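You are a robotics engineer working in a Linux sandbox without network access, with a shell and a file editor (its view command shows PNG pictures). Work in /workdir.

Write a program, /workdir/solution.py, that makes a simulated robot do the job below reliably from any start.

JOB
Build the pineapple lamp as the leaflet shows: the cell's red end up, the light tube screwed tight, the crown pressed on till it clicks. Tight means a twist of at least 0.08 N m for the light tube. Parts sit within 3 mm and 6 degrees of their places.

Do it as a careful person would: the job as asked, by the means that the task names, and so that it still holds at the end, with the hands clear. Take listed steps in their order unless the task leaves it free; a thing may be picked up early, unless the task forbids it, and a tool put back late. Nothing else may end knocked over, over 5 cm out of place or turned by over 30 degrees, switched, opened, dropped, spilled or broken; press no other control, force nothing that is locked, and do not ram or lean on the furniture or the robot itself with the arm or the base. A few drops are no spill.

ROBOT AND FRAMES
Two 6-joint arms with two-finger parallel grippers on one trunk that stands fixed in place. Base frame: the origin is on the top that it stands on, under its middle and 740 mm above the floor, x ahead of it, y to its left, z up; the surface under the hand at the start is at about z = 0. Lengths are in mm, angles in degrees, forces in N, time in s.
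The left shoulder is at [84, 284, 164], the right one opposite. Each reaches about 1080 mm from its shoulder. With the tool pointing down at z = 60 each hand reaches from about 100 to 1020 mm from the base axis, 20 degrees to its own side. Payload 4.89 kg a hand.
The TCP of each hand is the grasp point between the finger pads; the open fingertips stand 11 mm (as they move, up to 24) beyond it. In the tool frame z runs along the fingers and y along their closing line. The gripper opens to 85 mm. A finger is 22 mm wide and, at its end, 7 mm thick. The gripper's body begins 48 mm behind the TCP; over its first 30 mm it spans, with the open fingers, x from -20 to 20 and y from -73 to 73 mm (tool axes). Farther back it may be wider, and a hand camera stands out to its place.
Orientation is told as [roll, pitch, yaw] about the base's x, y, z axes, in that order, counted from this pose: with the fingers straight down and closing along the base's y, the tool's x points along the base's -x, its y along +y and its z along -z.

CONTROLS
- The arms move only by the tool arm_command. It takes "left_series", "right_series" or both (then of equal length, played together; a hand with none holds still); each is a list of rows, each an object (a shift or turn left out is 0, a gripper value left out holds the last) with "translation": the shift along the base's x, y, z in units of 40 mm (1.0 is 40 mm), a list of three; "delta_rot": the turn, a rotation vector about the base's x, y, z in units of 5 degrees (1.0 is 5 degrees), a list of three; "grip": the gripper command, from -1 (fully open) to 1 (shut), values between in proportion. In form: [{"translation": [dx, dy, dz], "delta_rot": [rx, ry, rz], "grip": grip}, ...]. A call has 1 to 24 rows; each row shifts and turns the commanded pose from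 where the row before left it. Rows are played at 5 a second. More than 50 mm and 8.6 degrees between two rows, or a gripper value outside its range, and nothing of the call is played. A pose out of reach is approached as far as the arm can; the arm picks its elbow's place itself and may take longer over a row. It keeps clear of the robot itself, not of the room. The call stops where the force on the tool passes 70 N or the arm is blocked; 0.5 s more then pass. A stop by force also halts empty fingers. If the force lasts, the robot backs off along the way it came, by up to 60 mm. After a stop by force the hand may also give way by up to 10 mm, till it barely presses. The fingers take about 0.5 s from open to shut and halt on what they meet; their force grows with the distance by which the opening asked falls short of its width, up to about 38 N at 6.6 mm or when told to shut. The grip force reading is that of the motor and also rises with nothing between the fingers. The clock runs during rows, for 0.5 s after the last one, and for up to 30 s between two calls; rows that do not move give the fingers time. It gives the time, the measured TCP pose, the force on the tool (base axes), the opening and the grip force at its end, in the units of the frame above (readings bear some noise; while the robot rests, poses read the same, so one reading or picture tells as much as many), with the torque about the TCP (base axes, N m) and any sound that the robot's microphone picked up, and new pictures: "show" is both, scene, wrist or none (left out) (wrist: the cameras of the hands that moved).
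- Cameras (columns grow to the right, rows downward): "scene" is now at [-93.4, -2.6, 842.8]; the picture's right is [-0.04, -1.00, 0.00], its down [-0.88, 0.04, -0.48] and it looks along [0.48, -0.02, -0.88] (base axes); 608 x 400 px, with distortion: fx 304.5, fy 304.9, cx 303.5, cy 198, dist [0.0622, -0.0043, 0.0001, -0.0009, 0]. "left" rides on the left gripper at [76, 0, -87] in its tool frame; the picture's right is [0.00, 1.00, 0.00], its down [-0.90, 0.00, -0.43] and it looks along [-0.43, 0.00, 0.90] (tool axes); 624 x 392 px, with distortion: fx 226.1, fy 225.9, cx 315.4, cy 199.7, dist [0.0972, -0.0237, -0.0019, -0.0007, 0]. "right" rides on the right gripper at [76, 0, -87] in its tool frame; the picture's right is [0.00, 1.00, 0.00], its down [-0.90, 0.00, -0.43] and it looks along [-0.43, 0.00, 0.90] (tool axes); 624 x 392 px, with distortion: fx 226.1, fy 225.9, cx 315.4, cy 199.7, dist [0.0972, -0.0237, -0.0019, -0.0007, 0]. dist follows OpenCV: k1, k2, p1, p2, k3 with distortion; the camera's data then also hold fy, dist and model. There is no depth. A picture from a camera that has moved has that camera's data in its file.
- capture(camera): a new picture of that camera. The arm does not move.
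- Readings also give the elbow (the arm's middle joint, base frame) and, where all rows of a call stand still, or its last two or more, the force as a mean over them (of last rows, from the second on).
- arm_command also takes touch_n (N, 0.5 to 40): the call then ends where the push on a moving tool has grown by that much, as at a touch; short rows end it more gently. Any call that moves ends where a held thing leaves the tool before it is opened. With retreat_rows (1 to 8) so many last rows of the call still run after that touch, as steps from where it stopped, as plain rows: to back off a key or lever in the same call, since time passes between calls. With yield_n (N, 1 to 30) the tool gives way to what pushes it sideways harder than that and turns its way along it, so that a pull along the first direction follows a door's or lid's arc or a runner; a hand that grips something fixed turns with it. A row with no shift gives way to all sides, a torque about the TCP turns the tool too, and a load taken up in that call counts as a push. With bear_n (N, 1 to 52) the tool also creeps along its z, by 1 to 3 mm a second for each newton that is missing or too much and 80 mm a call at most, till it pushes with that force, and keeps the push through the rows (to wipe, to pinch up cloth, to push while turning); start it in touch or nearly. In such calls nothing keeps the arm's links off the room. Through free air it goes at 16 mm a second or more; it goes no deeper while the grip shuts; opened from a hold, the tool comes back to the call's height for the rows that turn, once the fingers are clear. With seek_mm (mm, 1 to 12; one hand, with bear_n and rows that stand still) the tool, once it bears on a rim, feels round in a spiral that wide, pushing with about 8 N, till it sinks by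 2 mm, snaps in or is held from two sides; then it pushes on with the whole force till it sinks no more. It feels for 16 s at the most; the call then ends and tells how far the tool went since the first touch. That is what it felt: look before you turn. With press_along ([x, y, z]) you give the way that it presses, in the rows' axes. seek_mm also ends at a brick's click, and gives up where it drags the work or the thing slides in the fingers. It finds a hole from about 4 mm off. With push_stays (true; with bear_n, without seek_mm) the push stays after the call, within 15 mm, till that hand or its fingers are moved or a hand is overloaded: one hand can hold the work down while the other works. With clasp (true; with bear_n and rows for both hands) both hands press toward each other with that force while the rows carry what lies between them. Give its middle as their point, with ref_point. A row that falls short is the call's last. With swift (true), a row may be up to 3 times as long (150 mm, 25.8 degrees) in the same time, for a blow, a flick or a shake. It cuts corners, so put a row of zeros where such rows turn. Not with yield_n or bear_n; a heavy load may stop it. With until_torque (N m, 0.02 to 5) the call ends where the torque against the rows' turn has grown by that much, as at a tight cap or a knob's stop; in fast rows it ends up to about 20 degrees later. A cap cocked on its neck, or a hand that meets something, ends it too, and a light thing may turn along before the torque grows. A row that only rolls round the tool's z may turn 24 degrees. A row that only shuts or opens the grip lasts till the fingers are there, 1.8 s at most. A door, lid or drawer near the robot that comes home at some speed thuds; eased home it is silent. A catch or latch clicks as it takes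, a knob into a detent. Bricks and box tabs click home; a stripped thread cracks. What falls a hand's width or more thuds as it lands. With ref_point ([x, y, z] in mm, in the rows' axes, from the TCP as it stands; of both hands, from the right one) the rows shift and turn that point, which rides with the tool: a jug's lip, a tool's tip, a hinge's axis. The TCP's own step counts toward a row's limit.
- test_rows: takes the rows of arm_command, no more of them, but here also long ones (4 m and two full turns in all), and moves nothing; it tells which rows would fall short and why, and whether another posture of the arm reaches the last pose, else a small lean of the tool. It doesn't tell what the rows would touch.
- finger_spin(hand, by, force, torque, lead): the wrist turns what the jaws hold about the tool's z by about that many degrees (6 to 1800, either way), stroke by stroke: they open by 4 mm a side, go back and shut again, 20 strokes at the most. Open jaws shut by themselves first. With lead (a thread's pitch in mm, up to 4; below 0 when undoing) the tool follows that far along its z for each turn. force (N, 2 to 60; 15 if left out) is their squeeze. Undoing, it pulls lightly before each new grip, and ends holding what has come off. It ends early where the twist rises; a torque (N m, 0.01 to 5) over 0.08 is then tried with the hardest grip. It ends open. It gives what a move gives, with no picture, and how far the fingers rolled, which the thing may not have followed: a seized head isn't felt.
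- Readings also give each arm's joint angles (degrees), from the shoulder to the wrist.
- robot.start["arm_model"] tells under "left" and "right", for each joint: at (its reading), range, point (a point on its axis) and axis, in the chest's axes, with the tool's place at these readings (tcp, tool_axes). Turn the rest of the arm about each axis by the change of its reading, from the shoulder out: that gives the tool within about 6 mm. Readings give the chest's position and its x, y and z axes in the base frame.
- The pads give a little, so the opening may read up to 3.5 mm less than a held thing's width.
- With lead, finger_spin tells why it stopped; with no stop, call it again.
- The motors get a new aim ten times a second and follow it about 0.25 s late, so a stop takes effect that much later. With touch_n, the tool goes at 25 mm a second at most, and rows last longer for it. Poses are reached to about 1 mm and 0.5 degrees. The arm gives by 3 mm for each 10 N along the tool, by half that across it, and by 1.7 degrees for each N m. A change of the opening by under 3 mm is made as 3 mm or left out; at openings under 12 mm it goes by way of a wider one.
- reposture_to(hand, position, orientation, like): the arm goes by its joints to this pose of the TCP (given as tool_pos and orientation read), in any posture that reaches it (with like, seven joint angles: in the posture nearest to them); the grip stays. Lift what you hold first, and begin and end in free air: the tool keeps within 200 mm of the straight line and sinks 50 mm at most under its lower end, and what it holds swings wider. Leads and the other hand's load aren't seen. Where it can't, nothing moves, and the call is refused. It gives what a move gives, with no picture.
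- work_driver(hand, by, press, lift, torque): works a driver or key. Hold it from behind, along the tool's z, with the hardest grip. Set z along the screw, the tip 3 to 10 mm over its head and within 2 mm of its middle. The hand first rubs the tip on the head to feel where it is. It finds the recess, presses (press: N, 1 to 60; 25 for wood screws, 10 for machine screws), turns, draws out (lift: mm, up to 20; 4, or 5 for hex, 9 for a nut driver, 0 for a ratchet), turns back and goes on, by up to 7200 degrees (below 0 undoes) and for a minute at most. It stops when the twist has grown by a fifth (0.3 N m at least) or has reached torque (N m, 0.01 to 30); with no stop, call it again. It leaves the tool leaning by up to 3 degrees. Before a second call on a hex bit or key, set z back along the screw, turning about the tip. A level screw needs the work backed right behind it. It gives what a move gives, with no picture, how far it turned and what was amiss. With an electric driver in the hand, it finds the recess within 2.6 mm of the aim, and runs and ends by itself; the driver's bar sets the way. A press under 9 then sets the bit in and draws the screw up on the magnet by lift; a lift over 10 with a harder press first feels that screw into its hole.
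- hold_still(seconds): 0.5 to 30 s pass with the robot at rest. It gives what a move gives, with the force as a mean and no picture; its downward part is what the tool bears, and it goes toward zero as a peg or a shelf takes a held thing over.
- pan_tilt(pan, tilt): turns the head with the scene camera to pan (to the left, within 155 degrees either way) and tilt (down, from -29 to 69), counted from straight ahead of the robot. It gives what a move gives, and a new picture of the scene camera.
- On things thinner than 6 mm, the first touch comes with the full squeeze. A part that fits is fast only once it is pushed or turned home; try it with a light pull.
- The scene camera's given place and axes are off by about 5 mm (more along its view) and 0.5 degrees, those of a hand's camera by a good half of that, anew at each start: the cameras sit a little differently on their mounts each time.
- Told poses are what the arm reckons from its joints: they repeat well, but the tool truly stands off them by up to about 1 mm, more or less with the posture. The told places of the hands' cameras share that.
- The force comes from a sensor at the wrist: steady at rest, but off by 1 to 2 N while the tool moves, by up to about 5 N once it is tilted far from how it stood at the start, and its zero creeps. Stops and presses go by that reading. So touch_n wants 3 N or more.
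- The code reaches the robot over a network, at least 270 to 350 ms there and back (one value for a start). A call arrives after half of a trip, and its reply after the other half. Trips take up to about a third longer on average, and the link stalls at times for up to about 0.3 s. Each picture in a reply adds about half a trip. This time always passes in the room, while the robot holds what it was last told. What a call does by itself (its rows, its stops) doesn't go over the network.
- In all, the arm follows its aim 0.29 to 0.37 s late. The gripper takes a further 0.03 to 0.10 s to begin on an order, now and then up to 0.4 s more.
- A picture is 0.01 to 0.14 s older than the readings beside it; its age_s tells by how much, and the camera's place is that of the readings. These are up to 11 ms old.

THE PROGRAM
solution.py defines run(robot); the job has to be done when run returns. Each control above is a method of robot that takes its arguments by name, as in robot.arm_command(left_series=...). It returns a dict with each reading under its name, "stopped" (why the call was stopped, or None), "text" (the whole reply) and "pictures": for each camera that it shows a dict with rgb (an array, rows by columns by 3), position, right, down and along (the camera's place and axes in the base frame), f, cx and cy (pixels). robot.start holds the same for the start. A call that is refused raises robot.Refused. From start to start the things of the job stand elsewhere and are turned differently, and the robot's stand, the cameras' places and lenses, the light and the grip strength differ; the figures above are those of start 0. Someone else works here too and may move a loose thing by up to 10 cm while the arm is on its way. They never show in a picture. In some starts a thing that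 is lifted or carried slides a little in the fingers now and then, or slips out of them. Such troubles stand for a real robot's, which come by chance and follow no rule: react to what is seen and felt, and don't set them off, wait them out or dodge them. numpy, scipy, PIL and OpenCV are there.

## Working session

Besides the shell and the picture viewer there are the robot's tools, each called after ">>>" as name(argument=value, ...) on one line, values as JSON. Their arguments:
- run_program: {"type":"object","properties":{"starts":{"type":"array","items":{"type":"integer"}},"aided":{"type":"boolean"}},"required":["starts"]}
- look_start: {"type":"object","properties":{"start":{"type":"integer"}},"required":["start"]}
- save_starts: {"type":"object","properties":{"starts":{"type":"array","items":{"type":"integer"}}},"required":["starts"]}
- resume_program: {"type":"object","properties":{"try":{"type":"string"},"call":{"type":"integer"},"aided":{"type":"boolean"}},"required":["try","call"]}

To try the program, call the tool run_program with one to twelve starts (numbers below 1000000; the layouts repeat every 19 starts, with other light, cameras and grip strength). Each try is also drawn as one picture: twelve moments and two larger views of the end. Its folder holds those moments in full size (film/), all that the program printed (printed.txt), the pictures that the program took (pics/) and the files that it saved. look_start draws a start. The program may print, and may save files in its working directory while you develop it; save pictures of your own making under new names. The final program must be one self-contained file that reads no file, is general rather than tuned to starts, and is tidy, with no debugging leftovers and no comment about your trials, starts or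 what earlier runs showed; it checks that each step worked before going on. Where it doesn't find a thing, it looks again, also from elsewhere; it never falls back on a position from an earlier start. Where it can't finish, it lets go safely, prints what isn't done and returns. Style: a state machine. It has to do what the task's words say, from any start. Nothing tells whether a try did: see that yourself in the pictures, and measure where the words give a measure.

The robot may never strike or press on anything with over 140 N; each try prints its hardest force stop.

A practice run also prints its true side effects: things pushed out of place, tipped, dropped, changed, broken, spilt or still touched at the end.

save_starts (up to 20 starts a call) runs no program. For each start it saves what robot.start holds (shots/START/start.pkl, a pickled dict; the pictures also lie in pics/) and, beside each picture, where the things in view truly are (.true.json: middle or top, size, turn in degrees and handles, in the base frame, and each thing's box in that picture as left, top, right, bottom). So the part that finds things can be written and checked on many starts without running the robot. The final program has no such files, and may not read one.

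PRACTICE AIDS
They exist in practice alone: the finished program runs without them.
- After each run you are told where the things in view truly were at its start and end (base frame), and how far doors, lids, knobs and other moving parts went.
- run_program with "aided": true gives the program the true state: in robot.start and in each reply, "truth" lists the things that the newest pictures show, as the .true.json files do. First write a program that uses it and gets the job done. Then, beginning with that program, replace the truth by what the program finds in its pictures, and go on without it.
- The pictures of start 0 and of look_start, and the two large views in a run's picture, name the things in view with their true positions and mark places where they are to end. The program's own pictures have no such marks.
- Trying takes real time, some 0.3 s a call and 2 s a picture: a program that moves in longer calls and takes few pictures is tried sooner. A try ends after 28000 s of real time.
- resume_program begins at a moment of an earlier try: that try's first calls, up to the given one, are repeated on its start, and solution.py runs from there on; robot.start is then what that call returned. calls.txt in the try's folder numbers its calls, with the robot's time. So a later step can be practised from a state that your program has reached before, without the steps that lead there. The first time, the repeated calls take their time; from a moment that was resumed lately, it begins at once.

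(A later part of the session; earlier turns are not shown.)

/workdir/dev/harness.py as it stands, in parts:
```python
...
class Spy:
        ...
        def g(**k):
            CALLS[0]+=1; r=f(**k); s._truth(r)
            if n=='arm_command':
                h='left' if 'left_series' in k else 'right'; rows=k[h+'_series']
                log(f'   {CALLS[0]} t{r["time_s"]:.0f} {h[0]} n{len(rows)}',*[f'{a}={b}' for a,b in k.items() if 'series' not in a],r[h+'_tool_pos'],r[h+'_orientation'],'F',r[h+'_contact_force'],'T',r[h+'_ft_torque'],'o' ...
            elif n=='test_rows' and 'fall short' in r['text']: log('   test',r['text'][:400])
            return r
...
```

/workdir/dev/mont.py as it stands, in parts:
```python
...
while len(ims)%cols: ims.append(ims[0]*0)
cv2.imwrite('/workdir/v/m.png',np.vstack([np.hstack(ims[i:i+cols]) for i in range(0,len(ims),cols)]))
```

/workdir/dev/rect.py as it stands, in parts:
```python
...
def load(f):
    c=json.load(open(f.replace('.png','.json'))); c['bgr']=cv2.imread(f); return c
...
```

>>> run_program(starts=[0,10], aided=true)

```text
start 0: the program ran to its end; ended at 578 s after 393 calls; force stops 0; side effects: none; picture: runs/013_start0/film.png
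truly, at the start (base frame, mm): lamp foot middle [384.0, 133.0, 17.0], turned -9.0 degrees; lamp cell middle [388.0, -114.0, 25.0], turned 85.0 degrees; orange crystal ring middle [405.0, -186.0, 12.0], turned -75.0 degrees; yellow crystal ring middle [205.0, -203.0, 12.0], turned 139.0 degrees; green crystal ring middle [196.0, 42.0, 12.0], turned 53.0 degrees; leaf collar middle [400.0, 272.0, 10.0], turned -31.0 degrees; light tube middle [255.0, 195.0, 15.0], turned 60.0 degrees; leaf crown middle [344.0, -40.0, 15.0], turned -71.0 degrees; leaflet middle [603.0, 151.0, 133.0], turned -92.0 degrees; sealed bead pot middle [700.0, -360.0, 39.0], turned -90.0 degrees; sealed bead pot middle [710.0, 510.0, 39.0], turned -90.0 degrees; sealed bead pot middle [690.0, 600.0, 39.0], turned -90.0 degrees
truly, at the end (base frame, mm): lamp foot middle [383.0, 134.0, 17.0], turned 171.0 degrees; orange crystal ring middle [383.0, 134.0, 36.0], turned -45.0 degrees; yellow crystal ring middle [384.0, 134.0, 60.0], turned 168.0 degrees; green crystal ring middle [384.0, 134.0, 84.0], turned 69.0 degrees; leaf collar middle [383.0, 134.0, 106.0], turned -74.0 degrees; leaf crown middle [383.0, 134.0, 137.0], turned -134.0 degrees
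The cell is fitted.
The light tube is fitted.
The orange ring is fitted.
The yellow ring is fitted.
The green ring is fitted.
The leaf collar is fitted.
The leaf crown is fitted.
The lamp is built.
calls 393 real 700 cpu 5

start 10: the program ran to its end; ended at 99 s after 81 calls; force stops 0; side effects: none; picture: runs/013_start10/film.png
truly, at the start (base frame, mm): lamp foot middle [2.0, 128.0, 17.0], turned 109.0 degrees; lamp cell middle [142.0, 299.0, 25.0], turned -12.0 degrees; orange crystal ring middle [258.0, 136.0, 12.0], turned -119.0 degrees; yellow crystal ring middle [235.0, -144.0, 12.0], turned 156.0 degrees; green crystal ring middle [154.0, 62.0, 12.0], turned -33.0 degrees; leaf collar middle [264.0, -2.0, 10.0], turned -116.0 degrees; light tube middle [351.0, 262.0, 15.0], turned 48.0 degrees; leaf crown middle [107.0, -30.0, 15.0], turned 145.0 degrees; leaflet middle [443.0, -38.0, 133.0], turned -91.0 degrees; sealed bead pot middle [540.0, 600.0, 39.0], turned -90.0 degrees; sealed bead pot middle [560.0, 510.0, 39.0], turned -90.0 degrees; sealed bead pot middle [530.0, 880.0, 39.0], turned -90.0 degrees
truly, at the end (base frame, mm): lamp foot middle [2.0, 128.0, 17.0], turned 109.0 degrees; lamp cell middle [142.0, 299.0, 25.0], turned -12.0 degrees; orange crystal ring middle [258.0, 136.0, 12.0], turned -119.0 degrees; yellow crystal ring middle [235.0, -144.0, 12.0], turned 156.0 degrees; green crystal ring middle [154.0, 62.0, 12.0], turned -33.0 degrees; leaf collar middle [264.0, -2.0, 10.0], turned -116.0 degrees; light tube middle [351.0, 262.0, 15.0], turned 48.0 degrees; leaf crown middle [107.0, -30.0, 15.0], turned 145.0 degrees
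CALIBRATE: the left arm cannot get there
CALIBRATE: the left arm cannot get there
CALIBRATE: the left arm cannot get there
CALIBRATE: the left arm cannot get there
CALIBRATE: the left arm cannot get there
CALIBRATE: the left arm cannot get there
CALIBRATE: the left arm cannot get there
CALIBRATE: the left arm cannot get there
CALIBRATE: the left arm cannot get there
Not done: cell, light tube, orange ring, yellow ring, green ring, leaf collar, leaf crown
calls 81 real 80 cpu 4
```

```bash
cd /workdir; ls runs/013_start0 | tr '\n' ' '; cut -c1-420 runs/013_start10/log.txt | grep -v truth | head -40; grep -n -A75 "== INSERT light" runs/013_start0/log.txt | cut -c1-200
```

```text
calls.txt film film.png log.txt pics printed.txt solution.py v000.pkl v001.pkl v002.pkl v003.pkl v004.pkl v005.pkl v006.pkl v007.pkl v008.pkl v009.pkl v010.pkl v011.pkl v012.pkl v013.pkl v014.pkl v015.pkl v016.pkl v017.pkl v018.pkl v019.pkl v020.pkl v021.pkl v022.pkl v023.pkl v024.pkl v025.pkl v026.pkl v027.pkl v028.pkl v029.pkl v030.pkl v031.pkl v032.pkl v033.pkl v034.pkl v035.pkl v036.pkl v037.pkl v038.pkl v039.pkl v040.pkl v041.pkl v042.pkl v043.pkl v044.pkl v045.pkl == CLEAR cell cpu 1
   1 t2 l n4 [487.7, 564.9, 379.5] [0.1, -0.1, 0.0] F [-0.1, -0.2, -0.6] T [0.04, -0.02, -0.01] o 85.2 0.1  
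   2 t5 l n12 [219.5, 820.6, 380.0] [0.2, -0.1, 85.0] F [-0.4, -0.5, -0.6] T [0.07, -0.08, 0.0] o 85.2 0.0  
   3 t7 r n4 [387.9, 24.1, 380.2] [0.1, -0.1, 0.0] F [-0.1, 0.1, 0.1] T [-0.01, -0.02, 0.0] o 85.2 0.0  
   4 t12 r n22 [219.3, -820.2, 379.9] [0.2, 0.1, -85.0] F [0.0, 0.6, 0.2] T [-0.08, 0.02, 0.0] o 85.2 0.0  
== SURVEY cell cpu 1
== CALIBRATE cell cpu 1
   7 t16 l n4 [219.8, 820.2, 539.5] [0.1, -0.2, 85.1] F [0.1, 0.3, -0.6] T [-0.03, 0.01, 0.0] o 85.2 0.1  
   test left hand would fall short: row 9, 10, 11, 12, 13, 14, 15, 16, 17, 18, 19, 20, 21 (row 9: the arm can't take that pose from this posture; short by 12.0 mm and 3.0 degrees; another posture of the arm reaches the last pose)
!! setback
== RECOVER cell cpu 1
   9 t18 l n3 [219.8, 820.2, 539.7] [0.1, -0.1, 85.1] F [-0.1, 0.4, -0.9] T [-0.06, -0.02, 0.0] o 85.2 0.2  
   10 t19 l n1 [219.8, 820.2, 539.7] [0.1, -0.1, 85.1] F [0.3, 0.4, -1.0] T [-0.06, 0.03, 0.01] o 32.0 0.1  
   11 t21 l n2 [219.8, 820.2, 539.7] [0.1, -0.1, 85.1] F [0.0, 0.4, -0.7] T [-0.05, 0.0, 0.0] o 32.0 0.1  
== SURVEY cell cpu 1
   13 t23 l n4 [220.0, 820.2, 379.6] [0.1, 0.0, 85.1] F [0.0, 0.5, 0.0] T [-0.06, 0.01, 0.01] o 32.0 0.0  
   14 t24 l n1 [220.0, 820.5, 380.0] [0.1, -0.1, 85.1] F [0.1, 0.1, -0.2] T [0.0, 0.02, 0.01] o 32.0 0.0  
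== CALIBRATE cell cpu 1
   17 t28 l n4 [220.1, 820.1, 539.9] [0.1, -0.2, 85.1] F [-0.2, 0.4, -0.6] T [-0.05, -0.02, -0.02] o 32.0 0.1  
   test left hand would fall short: row 8, 9, 10, 11, 12, 13, 14, 15, 16, 17, 18, 19 (row 8: the arm can't take that pose from this posture; short by 6.0 mm and 1.0 degrees; another posture of the arm reaches the last pose)
!! setback
== RECOVER cell cpu 1
   19 t29 l n3 [220.1, 820.2, 539.7] [0.1, -0.1, 85.1] F [-0.2, 0.2, -0.9] T [-0.01, -0.03, -0.01] o 32.0 0.1  
   20 t31 l n2 [220.1, 820.2, 539.7] [0.1, -0.1, 85.1] F [-0.4, 0.3, -0.5] T [-0.03, -0.07, -0.01] o 32.0 0.0  
== SURVEY cell cpu 1
   22 t33 l n4 [220.0, 820.5, 380.0] [0.1, 0.0, 85.1] F [-0.1, -0.1, 0.1] T [0.02, -0.01, 0.01] o 32.0 0.1  
   23 t34 l n1 [220.0, 820.5, 380.4] [0.1, -0.1, 85.1] F [0.0, -0.2, -0.2] T [0.02, 0.0, 0.01] o 32.0 0.1  
== CALIBRATE cell cpu 1
   26 t38 l n4 [220.1, 820.8, 539.6] [0.1, -0.2, 85.1] F [-0.3, -0.1, -0.6] T [0.02, -0.05, 0.0] o 32.0 0.0  
   test left hand would fall short: row 10, 11, 12, 13, 14, 15, 16, 17, 18, 19, 20, 21, 22 (row 10: the arm can't take that pose from this posture; short by 31.0 mm and 7.0 degrees; another posture of the arm reaches the last pose)
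!! setback
== RECOVER cell cpu 2
   28 t40 l n3 [220.1, 820.5, 539.6] [0.1, -0.1, 85.1] F [-0.1, -0.3, 0.1] T [0.06, -0.01, 0.0] o 32.0 0.1  
   29 t41 l n2 [220.1, 820.5, 539.6] [0.1, -0.1, 85.1] F [-0.4, -0.3, -0.1] T [0.04, -0.06, 0.0] o 32.0 0.1  
== SURVEY cell cpu 2
   31 t43 l n4 [220.0, 820.3, 379.4] [0.1, 0.0, 85.1] F [0.2, 0.1, -0.1] T [-0.01, 0.04, 0.02] o 32.0 0.0  
   32 t44 l n1 [220.0, 820.2, 379.8] [0.1, -0.1, 85.1] F [0.0, 0.1, -0.6] T [-0.01, 0.0, 0.02] o 32.0 0.0  
== CALIBRATE cell cpu 2
   35 t48 l n4 [220.4, 820.3, 539.9] [0.1, -0.2, 85.1] F [-0.8, 0.2, -0.9] T [-0.03, -0.11, 0.0] o 32.0 0.0  
   test left hand would fall short: row 8, 9, 10, 11, 12, 13, 14, 15, 16, 17, 18 (row 8: the arm can't take that pose from this posture; short by 22.0 mm and 4.0 degrees; another posture of the arm reaches the last pose)
106:== INSERT light tube cpu 3
107-   110 t156 l n2 [382.2, 133.5, 137.1] [0.2, 0.1, -30.0] F [-0.5, -0.2, -0.2] T [0.02, -0.07, 0.01] o 30.0 38.1  
108-   111 t158 l n2 [382.2, 133.5, 137.1] [0.2, 0.1, -30.0] F [-0.3, -0.1, -0.4] T [0.0, -0.04, 0.01] o 30.0 37.9  
109-      truth light tube [384.0, 133.0, 77.0] 150.0 0 [30.0, 124.0]
110-   112 t162 l n19 touch_n=5.0 [382.8, 133.2, 94.2] [0.1, 0.2, -30.0] F [0.2, 0.2, 0.4] T [-0.06, 0.05, 0.02] o 30.0 37.7  stopped in row 17 (left hand): the force on the tool changed by as much as
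111-== SCREW light tube cpu 3
112-   113 t163 l n3 [383.0, 133.3, 94.1] [0.0, 0.2, -30.0] F [0.9, 1.3, 7.6] T [-0.06, 0.17, 0.0] o 30.0 37.1  
113-   114 t167 l n12 until_torque=0.08 [384.7, 133.0, 93.4] [0.0, 0.4, -169.9] F [3.4, -2.2, 8.6] T [-0.04, -0.14, 0.03] o 30.0 37.6  
114-   115 t169 l n1 [384.7, 132.9, 93.4] [0.0, 0.4, -169.9] F [-0.1, 0.2, -0.1] T [-0.04, -0.02, 0.01] o 44.4 0.1  
115-   116 t170 l n1 [382.9, 134.0, 93.3] [0.0, 0.4, -169.9] F [-0.5, 0.5, -0.1] T [-0.07, -0.07, 0.0] o 44.4 0.0  
116-   117 t174 l n14 [383.0, 134.1, 92.9] [0.1, 0.3, 110.0] F [-0.4, 0.6, -0.4] T [-0.08, -0.07, 0.02] o 44.4 0.0  
117-   118 t175 l n1 [382.6, 134.2, 93.1] [-0.1, 0.4, 110.0] F [1.4, 0.5, -0.3] T [-0.07, -0.14, 0.03] o 29.6 38.3  
118-   119 t177 l n3 [382.8, 134.2, 92.9] [0.1, 0.3, 110.0] F [-1.6, 1.4, 8.4] T [-0.05, -0.02, 0.03] o 29.6 37.9  
119-      truth light tube [383.0, 133.0, 74.0] 90.0 0 [27.0, 121.0]
120-   120 t182 l n24 until_torque=0.08 [381.6, 132.4, 91.8] [0.2, 0.2, -169.8] F [-5.9, -0.4, 13.4] T [0.01, -0.01, 0.03] o 29.6 37.6  
121-   121 t184 l n1 [381.5, 132.4, 91.8] [0.2, 0.2, -169.8] F [0.0, 0.4, -0.5] T [-0.06, 0.01, 0.01] o 44.4 0.1  
122-   122 t185 l n1 [382.5, 133.6, 90.5] [0.2, 0.2, -169.8] F [-0.5, 0.3, -0.3] T [-0.04, -0.05, 0.01] o 44.4 0.0  
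123-   123 t189 l n14 [382.6, 133.5, 90.2] [0.1, 0.0, 110.0] F [-0.7, 0.9, 0.0] T [-0.13, -0.1, 0.01] o 44.4 0.0  
124-   124 t191 l n1 [382.4, 133.5, 90.5] [0.0, 0.1, 110.0] F [-0.3, 0.3, -0.1] T [-0.04, -0.13, 0.01] o 30.0 37.6  
125-   125 t192 l n3 [382.5, 133.5, 90.4] [0.0, 0.0, 110.0] F [-2.2, 1.1, 8.1] T [0.01, 0.0, 0.02] o 30.0 38.2  
126-   126 t199 l n24 until_torque=0.08 [382.2, 132.9, 89.1] [0.1, 0.0, -169.8] F [-2.6, -1.3, 10.5] T [-0.03, 0.0, 0.02] o 30.0 38.3  
127-   127 t201 l n1 [382.1, 132.9, 89.1] [0.1, 0.0, -169.8] F [-0.2, 0.1, -0.6] T [-0.03, -0.03, 0.01] o 44.4 0.1  
128-   128 t202 l n1 [382.1, 133.8, 88.0] [0.1, 0.0, -169.8] F [-0.2, 0.3, -0.3] T [-0.04, -0.03, 0.0] o 44.4 0.1  
129-   129 t206 l n14 [382.8, 134.0, 88.7] [0.2, 0.0, 109.9] F [0.0, 0.1, -0.5] T [-0.01, 0.0, 0.01] o 44.4 0.0  
130-   130 t208 l n1 [382.5, 134.1, 88.8] [0.2, 0.1, 110.0] F [-1.1, 0.2, 2.5] T [0.01, -0.04, 0.01] o 29.6 37.4  
131-   131 t209 l n3 [382.6, 134.0, 88.8] [0.2, 0.1, 110.0] F [-2.9, 1.6, 10.6] T [-0.02, 0.03, 0.01] o 29.6 37.2  
132-   132 t216 l n24 until_torque=0.08 [382.0, 133.1, 87.3] [0.2, 0.0, -170.0] F [-3.5, -1.2, 13.3] T [-0.01, 0.01, 0.03] o 29.6 37.9  
133-   133 t217 l n1 [382.0, 133.0, 87.2] [0.2, 0.0, -170.1] F [-0.6, 0.3, 0.0] T [-0.03, -0.1, 0.02] o 44.4 0.0  
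134-   134 t218 l n1 [382.1, 134.1, 86.0] [0.2, 0.0, -170.0] F [-0.6, 0.2, 0.0] T [-0.03, -0.09, 0.0] o 44.4 0.1  
135-   135 t222 l n14 [382.6, 134.2, 85.6] [0.1, 0.1, 110.2] F [-0.8, 0.0, -0.3] T [-0.01, -0.12, 0.01] o 44.4 0.1  
136-   136 t224 l n1 [382.6, 134.2, 85.8] [0.1, 0.1, 110.1] F [-1.2, 0.3, 0.5] T [-0.04, -0.14, 0.01] o 30.0 37.3  
137-   137 t226 l n3 [382.6, 134.1, 85.7] [0.1, 0.1, 110.1] F [-3.3, 1.2, 10.8] T [0.04, 0.0, 0.02] o 30.0 37.6  
138-   138 t229 l n24 until_torque=0.08 [383.5, 133.4, 85.2] [0.0, 0.1, 24.2] F [-0.5, -0.2, -0.2] T [0.02, -0.12, -0.05] o 30.0 37.9  stopped in row 9 (left hand): the torque grew by the amount asked
139-   139 t230 l n2 [383.5, 133.4, 85.2] [0.0, 0.1, 24.4] F [-1.6, 0.6, -0.1] T [-0.06, -0.09, -0.02] o 30.0 37.8  
140-   140 t231 l n2 [383.5, 133.4, 85.2] [0.0, 0.1, 20.7] F [-0.6, 0.4, 0.0] T [-0.08, -0.09, 0.07] o 30.0 37.8  
141-   141 t233 l n2 [383.0, 133.5, 85.2] [0.1, 0.1, 16.8] F [-2.5, 1.0, -0.3] T [-0.06, -0.04, 0.01] o 30.0 37.3  
142-   142 t234 l n2 [383.4, 133.6, 85.2] [0.0, 0.1, 12.9] F [-1.0, 0.2, -0.5] T [-0.01, -0.07, 0.08] o 30.0 37.4  
143-   143 t235 l n2 [383.4, 133.6, 85.2] [0.0, 0.1, 8.7] F [-0.5, 0.5, 0.1] T [-0.07, -0.08, 0.07] o 30.0 38.1  
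144-   144 t237 l n2 [383.4, 133.6, 85.2] [0.0, 0.1, 4.7] F [-0.3, 0.5, -0.3] T [-0.07, -0.04, 0.09] o 30.0 37.9  
145-   145 t238 l n2 [383.3, 133.6, 85.2] [0.0, 0.1, 0.7] F [-0.3, 0.1, -0.4] T [0.0, -0.08, 0.09] o 30.0 38.2  
146-   146 t239 l n2 [383.2, 133.7, 85.2] [0.0, 0.1, -3.2] F [-0.8, 0.7, -0.5] T [-0.06, -0.09, 0.08] o 30.0 37.9  
147-   147 t241 l n2 [383.2, 133.7, 85.2] [0.0, 0.1, -7.2] F [-0.2, 0.7, -0.1] T [-0.08, -0.04, 0.07] o 30.0 37.7  
148-   148 t242 l n2 [383.2, 133.7, 85.2] [0.0, 0.1, -11.2] F [-0.3, 0.3, 0.0] T [-0.04, -0.05, 0.07] o 30.0 38.2  
149-   149 t243 l n2 [383.2, 133.7, 85.2] [0.0, 0.1, -15.3] F [-0.4, 0.2, 0.1] T [-0.02, -0.05, 0.07] o 30.0 37.9  
150-   150 t245 l n2 [383.1, 133.8, 85.2] [0.0, 0.1, -19.5] F [-0.5, 0.4, -0.3] T [-0.06, -0.08, 0.0] o 30.0 37.8  
151-   151 t246 l n2 [383.1, 133.8, 85.2] [0.0, 0.1, -23.3] F [-0.3, 0.3, -0.2] T [-0.05, -0.06, 0.07] o 30.0 38.0  
152-   152 t247 l n2 [383.0, 133.8, 85.2] [0.0, 0.1, -27.4] F [-1.0, 0.4, -0.6] T [-0.05, -0.15, 0.07] o 30.0 37.4  
153-   153 t249 l n2 [383.0, 133.8, 85.2] [0.0, 0.1, -31.1] F [-1.1, 0.6, -0.2] T [-0.07, -0.14, 0.06] o 30.0 37.8  
154-   154 t250 l n2 [383.0, 133.9, 85.2] [0.1, 0.1, -35.4] F [-0.6, 0.3, -0.2] T [-0.04, -0.05, 0.08] o 30.0 37.6  
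155-   155 t251 l n2 [383.0, 133.9, 85.2] [0.1, 0.1, -39.4] F [-0.4, 0.3, -0.1] T [-0.06, -0.07, 0.09] o 30.0 37.5  
156-   156 t253 l n2 [383.1, 133.8, 85.3] [0.1, 0.1, -43.2] F [-0.5, 0.6, -0.2] T [-0.07, -0.07, 0.08] o 30.0 37.2  
157-   157 t254 l n2 [383.1, 133.8, 85.3] [0.1, 0.1, -47.4] F [-0.5, 0.4, 0.0] T [-0.04, -0.08, 0.08] o 30.0 37.4  
158-   158 t255 l n2 [383.1, 133.9, 85.3] [0.1, 0.1, -51.3] F [-0.5, 0.4, -0.3] T [-0.03, -0.08, 0.08] o 30.0 37.7  
159-   159 t256 l n2 [383.0, 133.9, 85.3] [0.1, 0.1, -55.1] F [-0.4, 0.3, -0.1] T [-0.03, -0.07, 0.08] o 30.0 37.6  
160-   160 t258 l n2 [383.0, 133.9, 85.3] [0.1, 0.1, -59.4] F [-0.7, 0.5, 0.2] T [-0.06, -0.08, 0.07] o 30.0 38.0  
161-   161 t259 l n2 [383.0, 133.9, 85.3] [0.1, 0.1, -63.4] F [-0.4, 0.6, -0.1] T [-0.09, -0.06, 0.07] o 30.0 37.8  
162-   162 t260 l n2 [382.9, 134.0, 85.3] [0.1, 0.1, -67.3] F [-0.5, 0.8, -0.2] T [-0.09, -0.04, 0.07] o 30.0 38.1  
163-   163 t262 l n2 [382.9, 134.0, 85.3] [0.1, 0.1, -71.1] F [-0.1, 0.4, -0.2] T [-0.05, -0.03, 0.08] o 30.0 37.4  
164-   164 t263 l n2 [382.9, 134.0, 85.3] [0.1, 0.1, -75.2] F [-0.1, 0.5, -0.1] T [-0.06, -0.01, 0.07] o 30.0 37.3  
165-   165 t264 l n2 [382.9, 134.0, 85.3] [0.1, 0.1, -79.4] F [-0.3, 0.4, -0.1] T [-0.06, -0.06, 0.06] o 30.0 37.8  
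166-   166 t266 l n2 [382.8, 134.1, 85.3] [0.1, 0.1, -83.2] F [-0.3, 0.4, -0.3] T [-0.05, -0.02, 0.07] o 30.0 38.5  
167-   167 t267 l n2 [382.8, 133.7, 85.3] [0.1, 0.1, -87.4] F [-0.4, 1.1, 0.1] T [-0.03, -0.02, 0.05] o 30.0 38.3  
168-   168 t268 l n2 [382.9, 133.6, 85.3] [0.1, 0.1, -91.2] F [-0.4, 0.4, -0.4] T [-0.05, -0.06, 0.07] o 30.0 37.6  
169-   169 t270 l n2 [382.9, 133.6, 85.3] [0.1, 0.1, -95.3] F [-0.3, 0.6, -0.2] T [-0.07, -0.06, 0.08] o 30.0 37.2  
170-   170 t271 l n2 [382.9, 133.6, 85.3] [0.1, 0.1, -99.4] F [-0.7, 0.6, -0.6] T [-0.09, -0.11, 0.07] o 30.0 37.6  
171-   171 t272 l n2 [382.8, 133.7, 85.2] [0.1, 0.1, -103.2] F [-0.4, 0.6, -0.2] T [-0.05, -0.05, 0.07] o 30.0 38.2  
172-   172 t274 l n2 [382.8, 133.7, 85.2] [0.1, 0.1, -107.3] F [-0.3, 0.2, 0.1] T [-0.06, -0.05, 0.08] o 30.0 37.7  
173-   173 t275 l n2 [382.8, 133.8, 85.2] [0.1, 0.1, -111.2] F [-0.4, 0.7, -0.7] T [-0.1, -0.07, 0.09] o 30.0 38.2  
174-   174 t276 l n2 [382.7, 133.8, 85.2] [0.1, 0.1, -115.5] F [-0.2, 0.1, 0.0] T [-0.01, -0.04, 0.07] o 30.0 37.7  
175-   175 t278 l n2 [382.7, 133.8, 85.2] [0.1, 0.1, -119.3] F [-0.3, 0.2, -0.1] T [-0.03, -0.08, 0.07] o 30.0 38.0  
176-   176 t279 l n2 [383.3, 134.0, 85.2] [0.0, 0.1, -123.4] F [-0.1, 0.3, -0.6] T [-0.01, -0.12, 0.01] o 30.0 37.5  
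177-   177 t280 l n2 [383.2, 134.0, 85.2] [0.1, 0.1, -127.2] F [-0.3, 0.3, -0.7] T [-0.01, -0.09, 0.06] o 30.0 38.1  
178-   178 t282 l n2 [383.2, 134.0, 85.2] [0.0, 0.1, -131.1] F [-0.5, 0.4, -0.5] T [-0.03, -0.07, 0.07] o 30.0 38.1  
179-   179 t283 l n2 [383.2, 134.0, 85.2] [0.1, 0.1, -135.2] F [-0.7, 0.1, -0.6] T [0.0, -0.11, 0.07] o 30.0 37.5  
180-   180 t284 l n2 [383.2, 134.0, 85.2] [0.1, 0.1, -139.3] F [-0.5, 0.2, -0.3] T [-0.02, -0.08, 0.07] o 30.0 37.9  
181-   181 t286 l n2 [383.1, 134.1, 85.2] [0.1, 0.1, -143.3] F [-0.6, 0.5, -0.5] T [-0.07, -0.1, 0.08] o 30.0 38.0  
```

View /workdir/runs/013_start0/film.png

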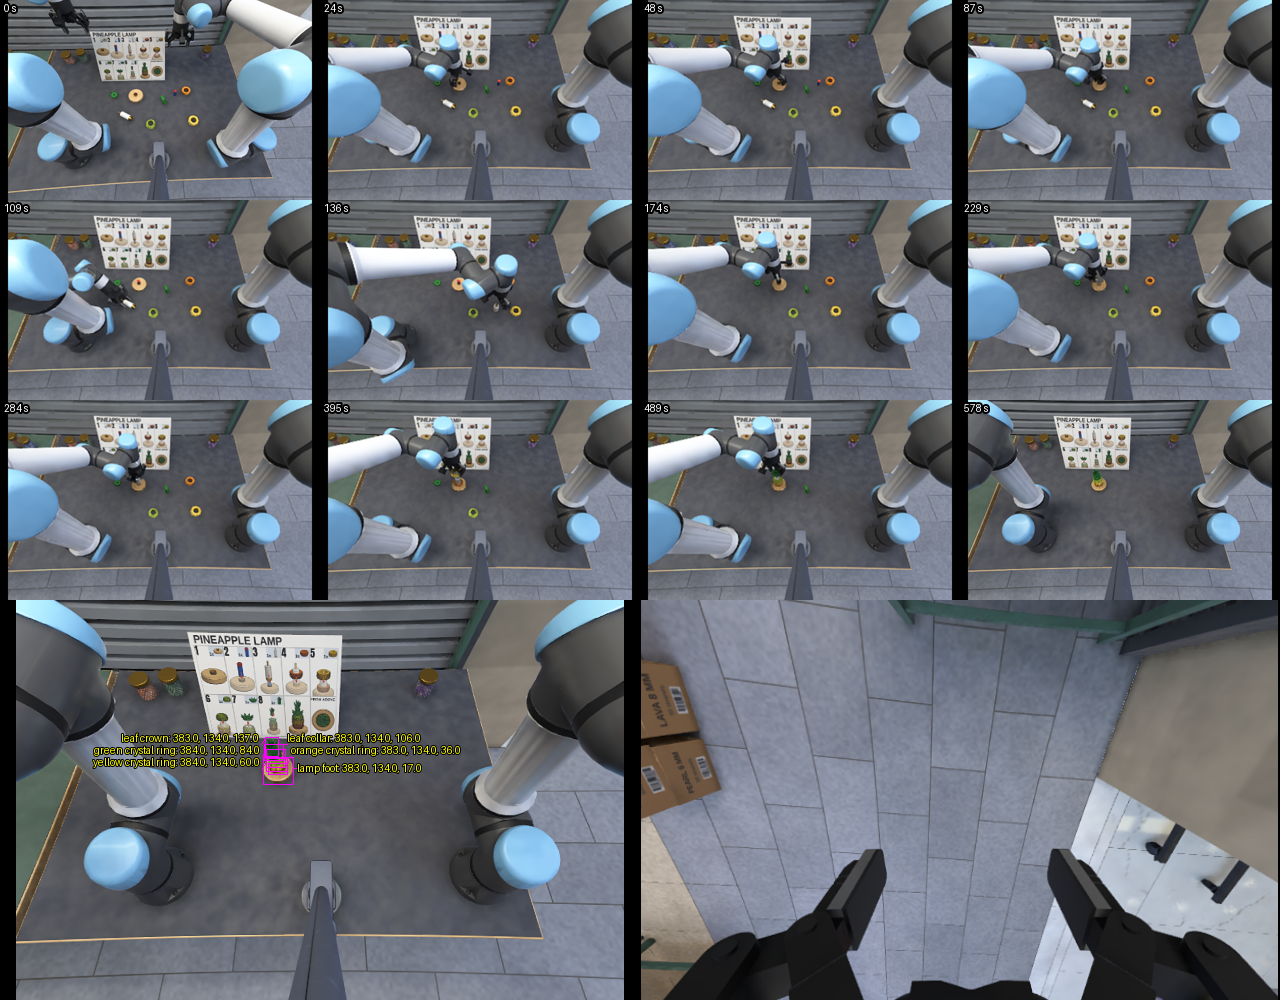

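```bash
cd /workdir && awk '/== RELEASE light/{f=1} f' runs/013_start0/log.txt | grep -E "==|slip|seat|touch_n|truth|snap" | cut -c1-190 | head -120; grep -B14 "== RELEASE light" runs/013_start0/log.txt | cut -c1-190;  grep -A12 "== PRESS leaf crown" runs/013_start0/log.txt | cut -c1-190; grep -A8 "== INSERT cell" runs/013_start0/log.txt | cut -c1-190; cat dev/kin0.py
```

```text
== RELEASE light tube cpu 3
== VERIFY light tube cpu 3
seat light tube [ 0.  0. 24.]
== FIND orange ring cpu 3
== PICK orange ring cpu 3
   215 t336 l n12 touch_n=5.0 [407.3, -191.2, 27.0] [-0.2, 35.1, -60.1] F [1.1, -0.9, -0.1] T [0.18, 0.11, 0.05] o 68.5 0.1  
      truth orange crystal ring [404.0, -186.0, 78.0] -75.0 0 [66.0, 90.0]
== ALIGN orange ring cpu 3
      truth orange crystal ring [437.0, 102.0, 144.0] -45.0 0 [132.0, 156.0]
slip orange ring [-0.02  0.    0.11] -0.00012316147613944395
== INSERT orange ring cpu 3
      truth orange crystal ring [383.0, 133.0, 144.0] -45.0 0 [132.0, 157.0]
      truth orange crystal ring [383.0, 134.0, 75.0] -45.0 0 [62.0, 87.0]
   225 t353 l n24 touch_n=5.0 [387.9, 130.7, 89.6] [0.1, 35.1, -29.9] F [0.2, 0.0, -0.4] T [0.1, 0.0, -0.01] o 53.6 37.0  
      truth orange crystal ring [383.0, 134.0, 36.0] -45.0 0 [24.0, 48.0]
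   226 t357 l n15 touch_n=5.0 [388.0, 130.6, 51.1] [0.1, 35.1, -29.9] F [0.1, -0.3, 0.7] T [0.09, 0.0, -0.01] o 53.6 37.5  stopped in row 15 (left hand): the force on the tool changed by as 
== PRESS orange ring cpu 3
== RELEASE orange ring cpu 3
== VERIFY orange ring cpu 3
seat orange ring [ 0.  0. 24.]
== FIND yellow ring cpu 3
== PICK yellow ring cpu 4
   249 t386 l n12 touch_n=5.0 [205.4, -203.2, 25.4] [0.1, 0.0, -60.0] F [-0.7, 0.1, -0.2] T [-0.03, -0.11, 0.01] o 71.0 0.1  
      truth yellow crystal ring [205.0, -203.0, 78.0] 139.0 0 [66.0, 90.0]
== ALIGN yellow ring cpu 4
      truth yellow crystal ring [382.0, 134.0, 185.0] 168.0 0 [173.0, 197.0]
      truth yellow crystal ring [383.0, 134.0, 145.0] 168.0 0 [132.0, 157.0]
slip yellow ring [ 0.05  0.   -0.7 ] 0.20000121846596744
== INSERT yellow ring cpu 4
      truth yellow crystal ring [383.0, 134.0, 75.0] 168.0 0 [63.0, 87.0]
   261 t405 l n24 touch_n=5.0 [383.3, 133.6, 88.1] [-0.3, -0.1, -30.0] F [-0.5, 0.5, -0.9] T [-0.05, -0.06, 0.01] o 56.2 37.4  
      truth yellow crystal ring [383.0, 134.0, 60.0] 168.0 0 [48.0, 72.0]
   262 t407 l n7 touch_n=5.0 [384.0, 133.3, 73.3] [-0.2, -0.1, -30.0] F [-0.9, 0.3, -0.2] T [-0.05, -0.09, 0.01] o 56.2 37.1  stopped in row 7 (left hand): the force on the tool changed by a
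== PRESS yellow ring cpu 4
== RELEASE yellow ring cpu 4
== VERIFY yellow ring cpu 4
seat yellow ring [ 0.  0. 48.]
== FIND green ring cpu 4
== PICK green ring cpu 4
   285 t434 l n12 touch_n=5.0 [197.1, 41.3, 23.0] [0.0, -0.2, -45.1] F [-0.7, 0.2, -0.1] T [-0.03, -0.1, 0.02] o 68.5 0.0  
      truth green crystal ring [196.0, 42.0, 78.0] 53.0 0 [66.0, 90.0]
== ALIGN green ring cpu 4
      truth green crystal ring [384.0, 133.0, 184.0] 68.0 0 [172.0, 197.0]
      truth green crystal ring [384.0, 133.0, 144.0] 68.0 0 [132.0, 157.0]
slip green ring [-0.24  0.   -0.7 ] 0.09999969537863662
== INSERT green ring cpu 4
      truth green crystal ring [383.0, 134.0, 84.0] 69.0 0 [72.0, 96.0]
   297 t451 l n23 touch_n=5.0 [384.2, 133.4, 95.2] [-0.1, 0.2, -29.9] F [-1.0, 0.1, 0.5] T [-0.02, -0.11, 0.02] o 54.0 37.3  stopped in row 23 (left hand): the force on the tool changed by a
== PRESS green ring cpu 4
== RELEASE green ring cpu 4
== VERIFY green ring cpu 4
seat green ring [ 1.  0. 72.]
== FIND leaf collar cpu 4
== PICK leaf collar cpu 4
   320 t478 l n12 touch_n=5.0 [400.1, 271.8, 26.0] [-0.2, 0.0, 14.1] F [-0.8, 0.2, -0.3] T [-0.03, -0.11, 0.02] o 71.0 0.0  
      truth leaf collar [399.0, 272.0, 76.0] -31.0 0 [66.0, 86.0]
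== ALIGN leaf collar cpu 4
      truth leaf collar [400.0, 271.0, 142.0] -31.0 0 [132.0, 152.0]
      truth leaf collar [382.0, 134.0, 142.0] -75.0 0 [132.0, 152.0]
slip leaf collar [0.36 0.   0.3 ] 0.30000045691835836
== INSERT leaf collar cpu 5
      truth leaf collar [383.0, 134.0, 106.0] -74.0 0 [96.0, 116.0]
   332 t494 l n15 touch_n=5.0 [383.6, 133.6, 122.5] [-0.1, -0.3, -29.8] F [-0.5, 0.3, 0.7] T [-0.07, -0.11, 0.02] o 58.1 37.3  stopped in row 15 (left hand): the force on the tool changed by
== PRESS leaf collar cpu 5
== RELEASE leaf collar cpu 5
== VERIFY leaf collar cpu 5
seat leaf collar [ 0.  0. 96.]
== FIND leaf crown cpu 5
== PICK leaf crown cpu 5
   355 t522 l n12 touch_n=5.0 [347.5, -39.2, 28.5] [0.2, -35.3, 18.8] F [0.5, 0.7, -0.7] T [-0.1, 0.04, -0.02] o 53.3 0.0  
      truth leaf crown [344.0, -40.0, 81.0] -71.0 84 [60.0, 102.0]
== ALIGN leaf crown cpu 5
      truth leaf crown [445.0, 71.0, 162.0] -134.0 0 [132.0, 192.0]
slip leaf crown [0.09 0.   0.18] -0.399859859499621
== INSERT leaf crown cpu 5
      truth leaf crown [383.0, 133.0, 161.0] -134.0 0 [132.0, 191.0]
      truth leaf crown [384.0, 133.0, 146.0] -134.0 1 [116.0, 176.0]
   365 t537 l n12 touch_n=5.0 [393.2, 123.8, 144.4] [0.1, 48.5, -45.0] F [0.7, -0.7, -0.7] T [0.21, 0.1, -0.01] o 24.1 38.0  stopped in row 8 (left hand): the force on the tool changed by as
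      truth leaf crown [384.0, 133.0, 149.0] -134.0 1 [119.0, 179.0]
      truth leaf crown [384.0, 133.0, 146.0] -134.0 1 [116.0, 176.0]
   368 t541 l n7 touch_n=5.0 [393.6, 124.0, 144.3] [0.0, 48.6, -45.0] F [0.0, -0.5, 0.2] T [0.2, 0.13, 0.02] o 24.1 37.6  stopped in row 3 (left hand): the force on the tool changed by as mu
      truth leaf crown [384.0, 133.0, 149.0] -134.0 1 [119.0, 179.0]
      truth leaf crown [384.0, 134.0, 146.0] -134.0 1 [116.0, 176.0]
   371 t546 l n7 touch_n=5.0 [393.6, 124.9, 144.4] [0.0, 48.6, -45.1] F [0.1, -1.4, 0.1] T [0.18, 0.05, -0.04] o 24.1 38.0  stopped in row 3 (left hand): the force on the tool changed by as 
      truth leaf crown [384.0, 134.0, 149.0] -134.0 1 [119.0, 179.0]
      truth leaf crown [383.0, 134.0, 138.0] -134.0 1 [108.0, 168.0]
   374 t550 l n7 touch_n=5.0 [392.3, 124.7, 136.4] [0.1, 48.6, -45.0] F [1.1, -0.8, 1.0] T [0.18, 0.12, 0.02] o 24.1 37.7  stopped in row 6 (left hand): the force on the tool changed by as m
== PRESS leaf crown cpu 5
   378 t556 l n2 [392.6, 124.2, 135.0] [0.1, 49.0, -45.0] F [1.5, 0.3, 16.4] T [0.35, 0.29, 0.04] o 24.1 37.6 snap 
== RELEASE leaf crown cpu 5
== VERIFY leaf crown cpu 5
seat leaf crown [  0.   0. 107.]
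== FINISH None cpu 5
   183 t288 l n2 [383.0, 133.8, 85.2] [0.1, 0.1, -151.4] F [-1.2, -0.7, -0.6] T [-0.06, -0.06, 0.02] o 30.0 37.3  
   184 t290 l n2 [383.0, 134.0, 85.2] [0.0, 0.1, -155.2] F [-0.6, 0.3, -0.3] T [-0.04, -0.09, 0.07] o 30.0 37.8  
   185 t291 l n2 [383.0, 134.0, 85.2] [0.0, 0.1, -159.3] F [-0.7, 0.1, -0.4] T [-0.01, -0.09, 0.07] o 30.0 37.9  
   186 t292 l n2 [383.0, 134.0, 85.2] [0.0, 0.1, -163.1] F [-0.2, 0.0, -0.6] T [0.03, -0.04, 0.08] o 30.0 38.2  
   187 t294 l n2 [383.0, 134.0, 85.2] [0.0, 0.1, -167.2] F [-0.2, 0.3, -0.6] T [-0.03, -0.03, 0.08] o 30.0 37.4  
   188 t295 l n1 [383.0, 134.0, 85.2] [0.0, 0.1, -167.2] F [-0.4, 0.7, -0.7] T [-0.09, -0.07, 0.01] o 44.4 0.1  
   189 t296 l n1 [382.6, 134.1, 88.1] [0.0, 0.1, -167.2] F [-0.4, 0.2, -0.7] T [-0.03, -0.07, 0.0] o 44.4 0.1  
   190 t300 l n14 [383.0, 133.3, 88.7] [0.1, 0.0, 110.4] F [-0.5, 0.2, -0.3] T [-0.04, -0.08, 0.0] o 44.4 0.1  
      truth lamp cell [382.0, 134.0, 33.0] -80.0 0 [8.0, 58.0]
   191 t302 l n1 [383.1, 133.3, 88.8] [0.2, 0.0, 110.4] F [-0.9, 0.6, 2.5] T [-0.03, -0.02, 0.01] o 29.6 37.4  
   192 t303 l n3 [383.1, 133.3, 88.8] [0.2, -0.1, 110.4] F [-2.7, 1.7, 10.6] T [-0.02, 0.06, 0.0] o 29.6 37.4  
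   193 t304 l n24 until_torque=0.08 [383.0, 133.0, 88.7] [0.1, 0.1, 109.9] F [0.1, 0.0, 0.4] T [-0.02, -0.03, -0.09] o 29.6 37.9  stopped in row 2 (left hand): the torque grew by the amount 
   194 t306 l n2 [383.1, 133.1, 88.7] [0.2, 0.2, 110.1] F [-3.2, -1.8, 9.8] T [-0.04, -0.01, -0.05] o 29.6 37.6  
   195 t307 l n2 [383.1, 133.5, 88.7] [0.2, 0.2, 106.8] F [-3.8, -1.0, 10.2] T [0.0, -0.02, 0.24] o 29.6 37.7  
== RELEASE light tube cpu 3
== PRESS leaf crown cpu 5
   375 t552 l n2 [392.4, 124.6, 136.3] [0.1, 48.6, -45.0] F [0.9, -0.6, 3.2] T [0.17, 0.09, 0.01] o 24.1 37.9  
   376 t553 l n2 [392.8, 124.3, 136.1] [0.1, 48.8, -45.0] F [0.6, -0.4, 9.8] T [0.23, 0.15, 0.01] o 24.1 37.8  
   377 t554 l n2 [392.7, 124.5, 136.0] [0.1, 48.8, -45.0] F [1.3, -1.4, 12.7] T [0.27, 0.2, 0.02] o 24.1 38.2  
   378 t556 l n2 [392.6, 124.2, 135.0] [0.1, 49.0, -45.0] F [1.5, 0.3, 16.4] T [0.35, 0.29, 0.04] o 24.1 37.6 snap 
== RELEASE leaf crown cpu 5
   379 t557 l n2 [392.6, 124.6, 135.1] [-0.1, 48.8, -45.1] F [0.9, -2.3, 3.6] T [0.23, 0.23, 0.05] o 24.1 37.9  
   380 t559 l n1 [392.5, 124.5, 135.1] [0.0, 48.7, -45.1] F [1.4, -0.7, -0.2] T [0.18, 0.13, 0.06] o 53.6 0.0  
   381 t561 l n5 [392.3, 124.7, 212.2] [0.0, 48.7, -45.1] F [1.1, -0.8, -0.7] T [0.22, 0.16, 0.01] o 53.6 0.1  
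== VERIFY leaf crown cpu 5
   383 t564 l n10 [346.3, 155.1, 256.9] [0.2, -25.0, -29.9] F [-0.8, 0.7, -1.1] T [-0.18, -0.13, 0.0] o 53.6 0.1  
   384 t565 l n1 [346.4, 155.0, 256.8] [0.2, -24.9, -29.9] F [-1.0, 1.1, -1.3] T [-0.23, -0.17, -0.02] o 53.6 0.1  
   385 t567 l n1 [346.4, 155.1, 256.8] [0.2, -24.9, -29.9] F [-0.8, 0.8, -0.9] T [-0.18, -0.12, 0.0] o 85.1 0.1  
== INSERT cell cpu 2
   50 t76 l n2 [385.2, 132.5, 101.8] [0.0, -0.1, -29.9] F [-0.6, 0.1, -0.1] T [-0.03, -0.09, 0.01] o 17.8 37.7  
   51 t77 l n2 [385.2, 132.5, 101.8] [0.0, -0.1, -29.9] F [-0.5, 0.0, 0.3] T [0.0, -0.08, 0.0] o 17.8 37.5  
      truth lamp cell [385.0, 133.0, 33.0] 97.0 0 [8.0, 58.0]
   52 t81 l n16 touch_n=5.0 [385.6, 132.5, 62.5] [0.0, -0.1, -29.9] F [-0.4, 0.0, 0.9] T [-0.02, -0.06, 0.01] o 17.8 38.5  stopped in row 16 (left hand): the force on the tool changed by as 
== PRESS cell cpu 2
   53 t82 l n2 [385.6, 132.5, 62.5] [0.0, -0.1, -29.9] F [-1.4, 0.4, 3.2] T [0.01, -0.09, 0.02] o 17.8 37.5  
   54 t84 l n2 [385.6, 132.5, 62.5] [0.0, -0.1, -29.9] F [-2.7, 1.0, 8.6] T [0.01, -0.03, 0.01] o 17.8 38.5  
== RELEASE cell cpu 2
def frames(S):
    S=np.atleast_2d(S); return Rot.from_euler('yz',S[:,[4,3]],degrees=True).as_matrix()@R0
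def dot(a,b): return (a*b).sum(-1)
def solve(S,hand):
    S=np.atleast_2d(S); R=frames(S); m=np.array([1,-1 if hand=='left' else 1,1.])
    tz,tx=R[:,:,2]*m,R[:,:,0]*m; b=np.array([60,-420,164.]); w3=S[:,:3]*m-242*tz; d=w3-b
    rho=np.hypot(d[:,0],d[:,1]); q1=np.arctan2(d[:,1],d[:,0])-np.arcsin(np.minimum(1,134/rho))
    u=np.stack([np.cos(q1),np.sin(q1),0*q1],1); v=np.cross(Z,u)
    q5=np.arccos(np.clip(dot(tz,v),-.9999,.9999)); n=(tz-v*np.cos(q5)[:,None])/np.sin(q5)[:,None]; w=np.cross(n,v)
    w2=w3-100*w; r,z=dot(w2-b,u),w2[:,2]-164
    q3=np.arccos(np.clip((r*r+z*z-425**2-392**2)/(2*425*392),-1,1)); q2=np.arctan2(r,z)-np.arctan2(392*np.sin(q3),425+392*np.cos(q3))
    q4=q2+q3-np.arctan2(-w[:,2],dot(w,u)); q6=np.arctan2(dot(np.cross(-w,tx),tz),dot(-w,tx))
    el=b+7*v+425*(np.sin(q2)[:,None]*u+np.cos(q2)[:,None]*Z)
    ua=(el-b-7*v)/425; w1=w2-127*v; fa=(w1-el)/392; B=b+0*v; p=S[:,:3]*m; ty=np.cross(tz,tx)
    caps={'base':(B-Z*100,B+Z*20,60),'sh':(B+38*v,B+158*v,60),'ua':(B+138*v,B+138*v+400*ua,50),'el':(el+20*v,el+140*v,55),'fa':(el+10*fa,el+390*fa,38),
      'w1':(w1-20*v,w1+120*v,40),'w2':(w2-10*w,w2+110*w,40),'w3':(w3-20*tz,w3+100*tz,40),'body':(p-142*tz,p-100*tz,38),'cam':(p+82*tx-99*tz,p+82*tx-100*tz,22),
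      'kn':(p-70*tz-55*ty,p-70*tz+55*ty,20),'kn2':(p-40*tz-55*ty,p-40*tz+55*ty,18),'tip':(p-46*ty+2*tz,p+46*ty+2*tz,11)}
    return np.degrees(np.stack([q1,q2,q3,q4,q5,q6],1)),{k:(a*m,c*m,r) for k,(a,c,r) in caps.items()}
def segd(P,a,b):
    d=b-a; t=np.clip(dot(P-a,d)/dot(d,d),0,1); return np.linalg.norm(P-a-t[...,None]*d,axis=-1)
def capd(A,B):
    P=A[0]+np.linspace(0,1,13)[:,None,None]*(A[1]-A[0]); return segd(P,B[0],B[1]).min(0)-A[2]-B[2]
MAST={'post':(np.array([-8,0,100.]),np.array([-160,0,800.]),20),'plate':(np.array([45,0,90.]),np.array([-100,0,90.]),25),'disc':(np.array([-10,0,0.]),np.array([-10,0,30.]),50)}
def pairs(S,hand,other):
    q,c=solve(S,hand); o=solve(other,'left' if hand=='right' else 'right')[1]; out={}
    for a in ('ua','el','fa','w1','w2','w3','body','cam','kn','kn2','tip'):
        if a not in('ua','el','fa'):
            for b in ('base','sh','ua'): out[a,b]=capd(c[a],c[b])
        if a in('body','cam','kn','kn2','tip'): out[a,'fa']=capd(c[a],c['fa'])
        if a=='cam': out[a,'w1']=capd(c[a],c['w1'])
        for b in MAST: out[a,b]=capd(c[a],MAST[b])
        for b in ('base','sh','ua','el'): out[a,'o'+b]=capd(c[a],o[b])
        out[a,'table']=np.minimum(c[a][0][:,2],c[a][1][:,2])-c[a][2]+100
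    return q,out
```

```bash
cd /workdir && cat > dev/vm.py <<'E'
import sys,glob,pickle,cv2,numpy as np
# vm.py glob cols scale [filter expr] [crop]
fs=sorted(f for g in sys.argv[1].split(',') for f in glob.glob('/workdir/runs/'+g+('' if g.endswith('pkl') else '/v*.pkl'))); cols=int(sys.argv[2]); sc=float(sys.argv[3]); ims=[]
for f in fs:
    d=pickle.load(open(f,'rb'))
    if len(sys.argv)>4 and not eval(sys.argv[4],{},d): continue
    im=d['picture']['rgb'][...,::-1]
    if d['hand']: im=im[::-1,::-1]
    im=cv2.resize(im,(624,392))
    if len(sys.argv)>5: a=list(map(int,sys.argv[5].split(','))); im=im[a[1]:a[3],a[0]:a[2]]
    im=cv2.resize((255*(im/255.)**.75).astype(np.uint8),None,fx=sc,fy=sc,interpolation=cv2.INTER_CUBIC if sc>1 else cv2.INTER_AREA)
    cv2.putText(im,f"{f.split('/')[-2].replace('_start','/')} {d['id']} {d['tag']} {d['part']}",(3,12),0,.4,(0,255,255),1); ims.append(im)
while len(ims)%cols: ims.append(ims[0]*0)
cv2.imwrite('/workdir/v/m.png',np.vstack([np.hstack(ims[i:i+cols]) for i in range(0,len(ims),cols)])); print(len(ims))
E
python3 dev/vm.py 013_start0 8 0.85 True 172,10,452,290
```

```text
48
```

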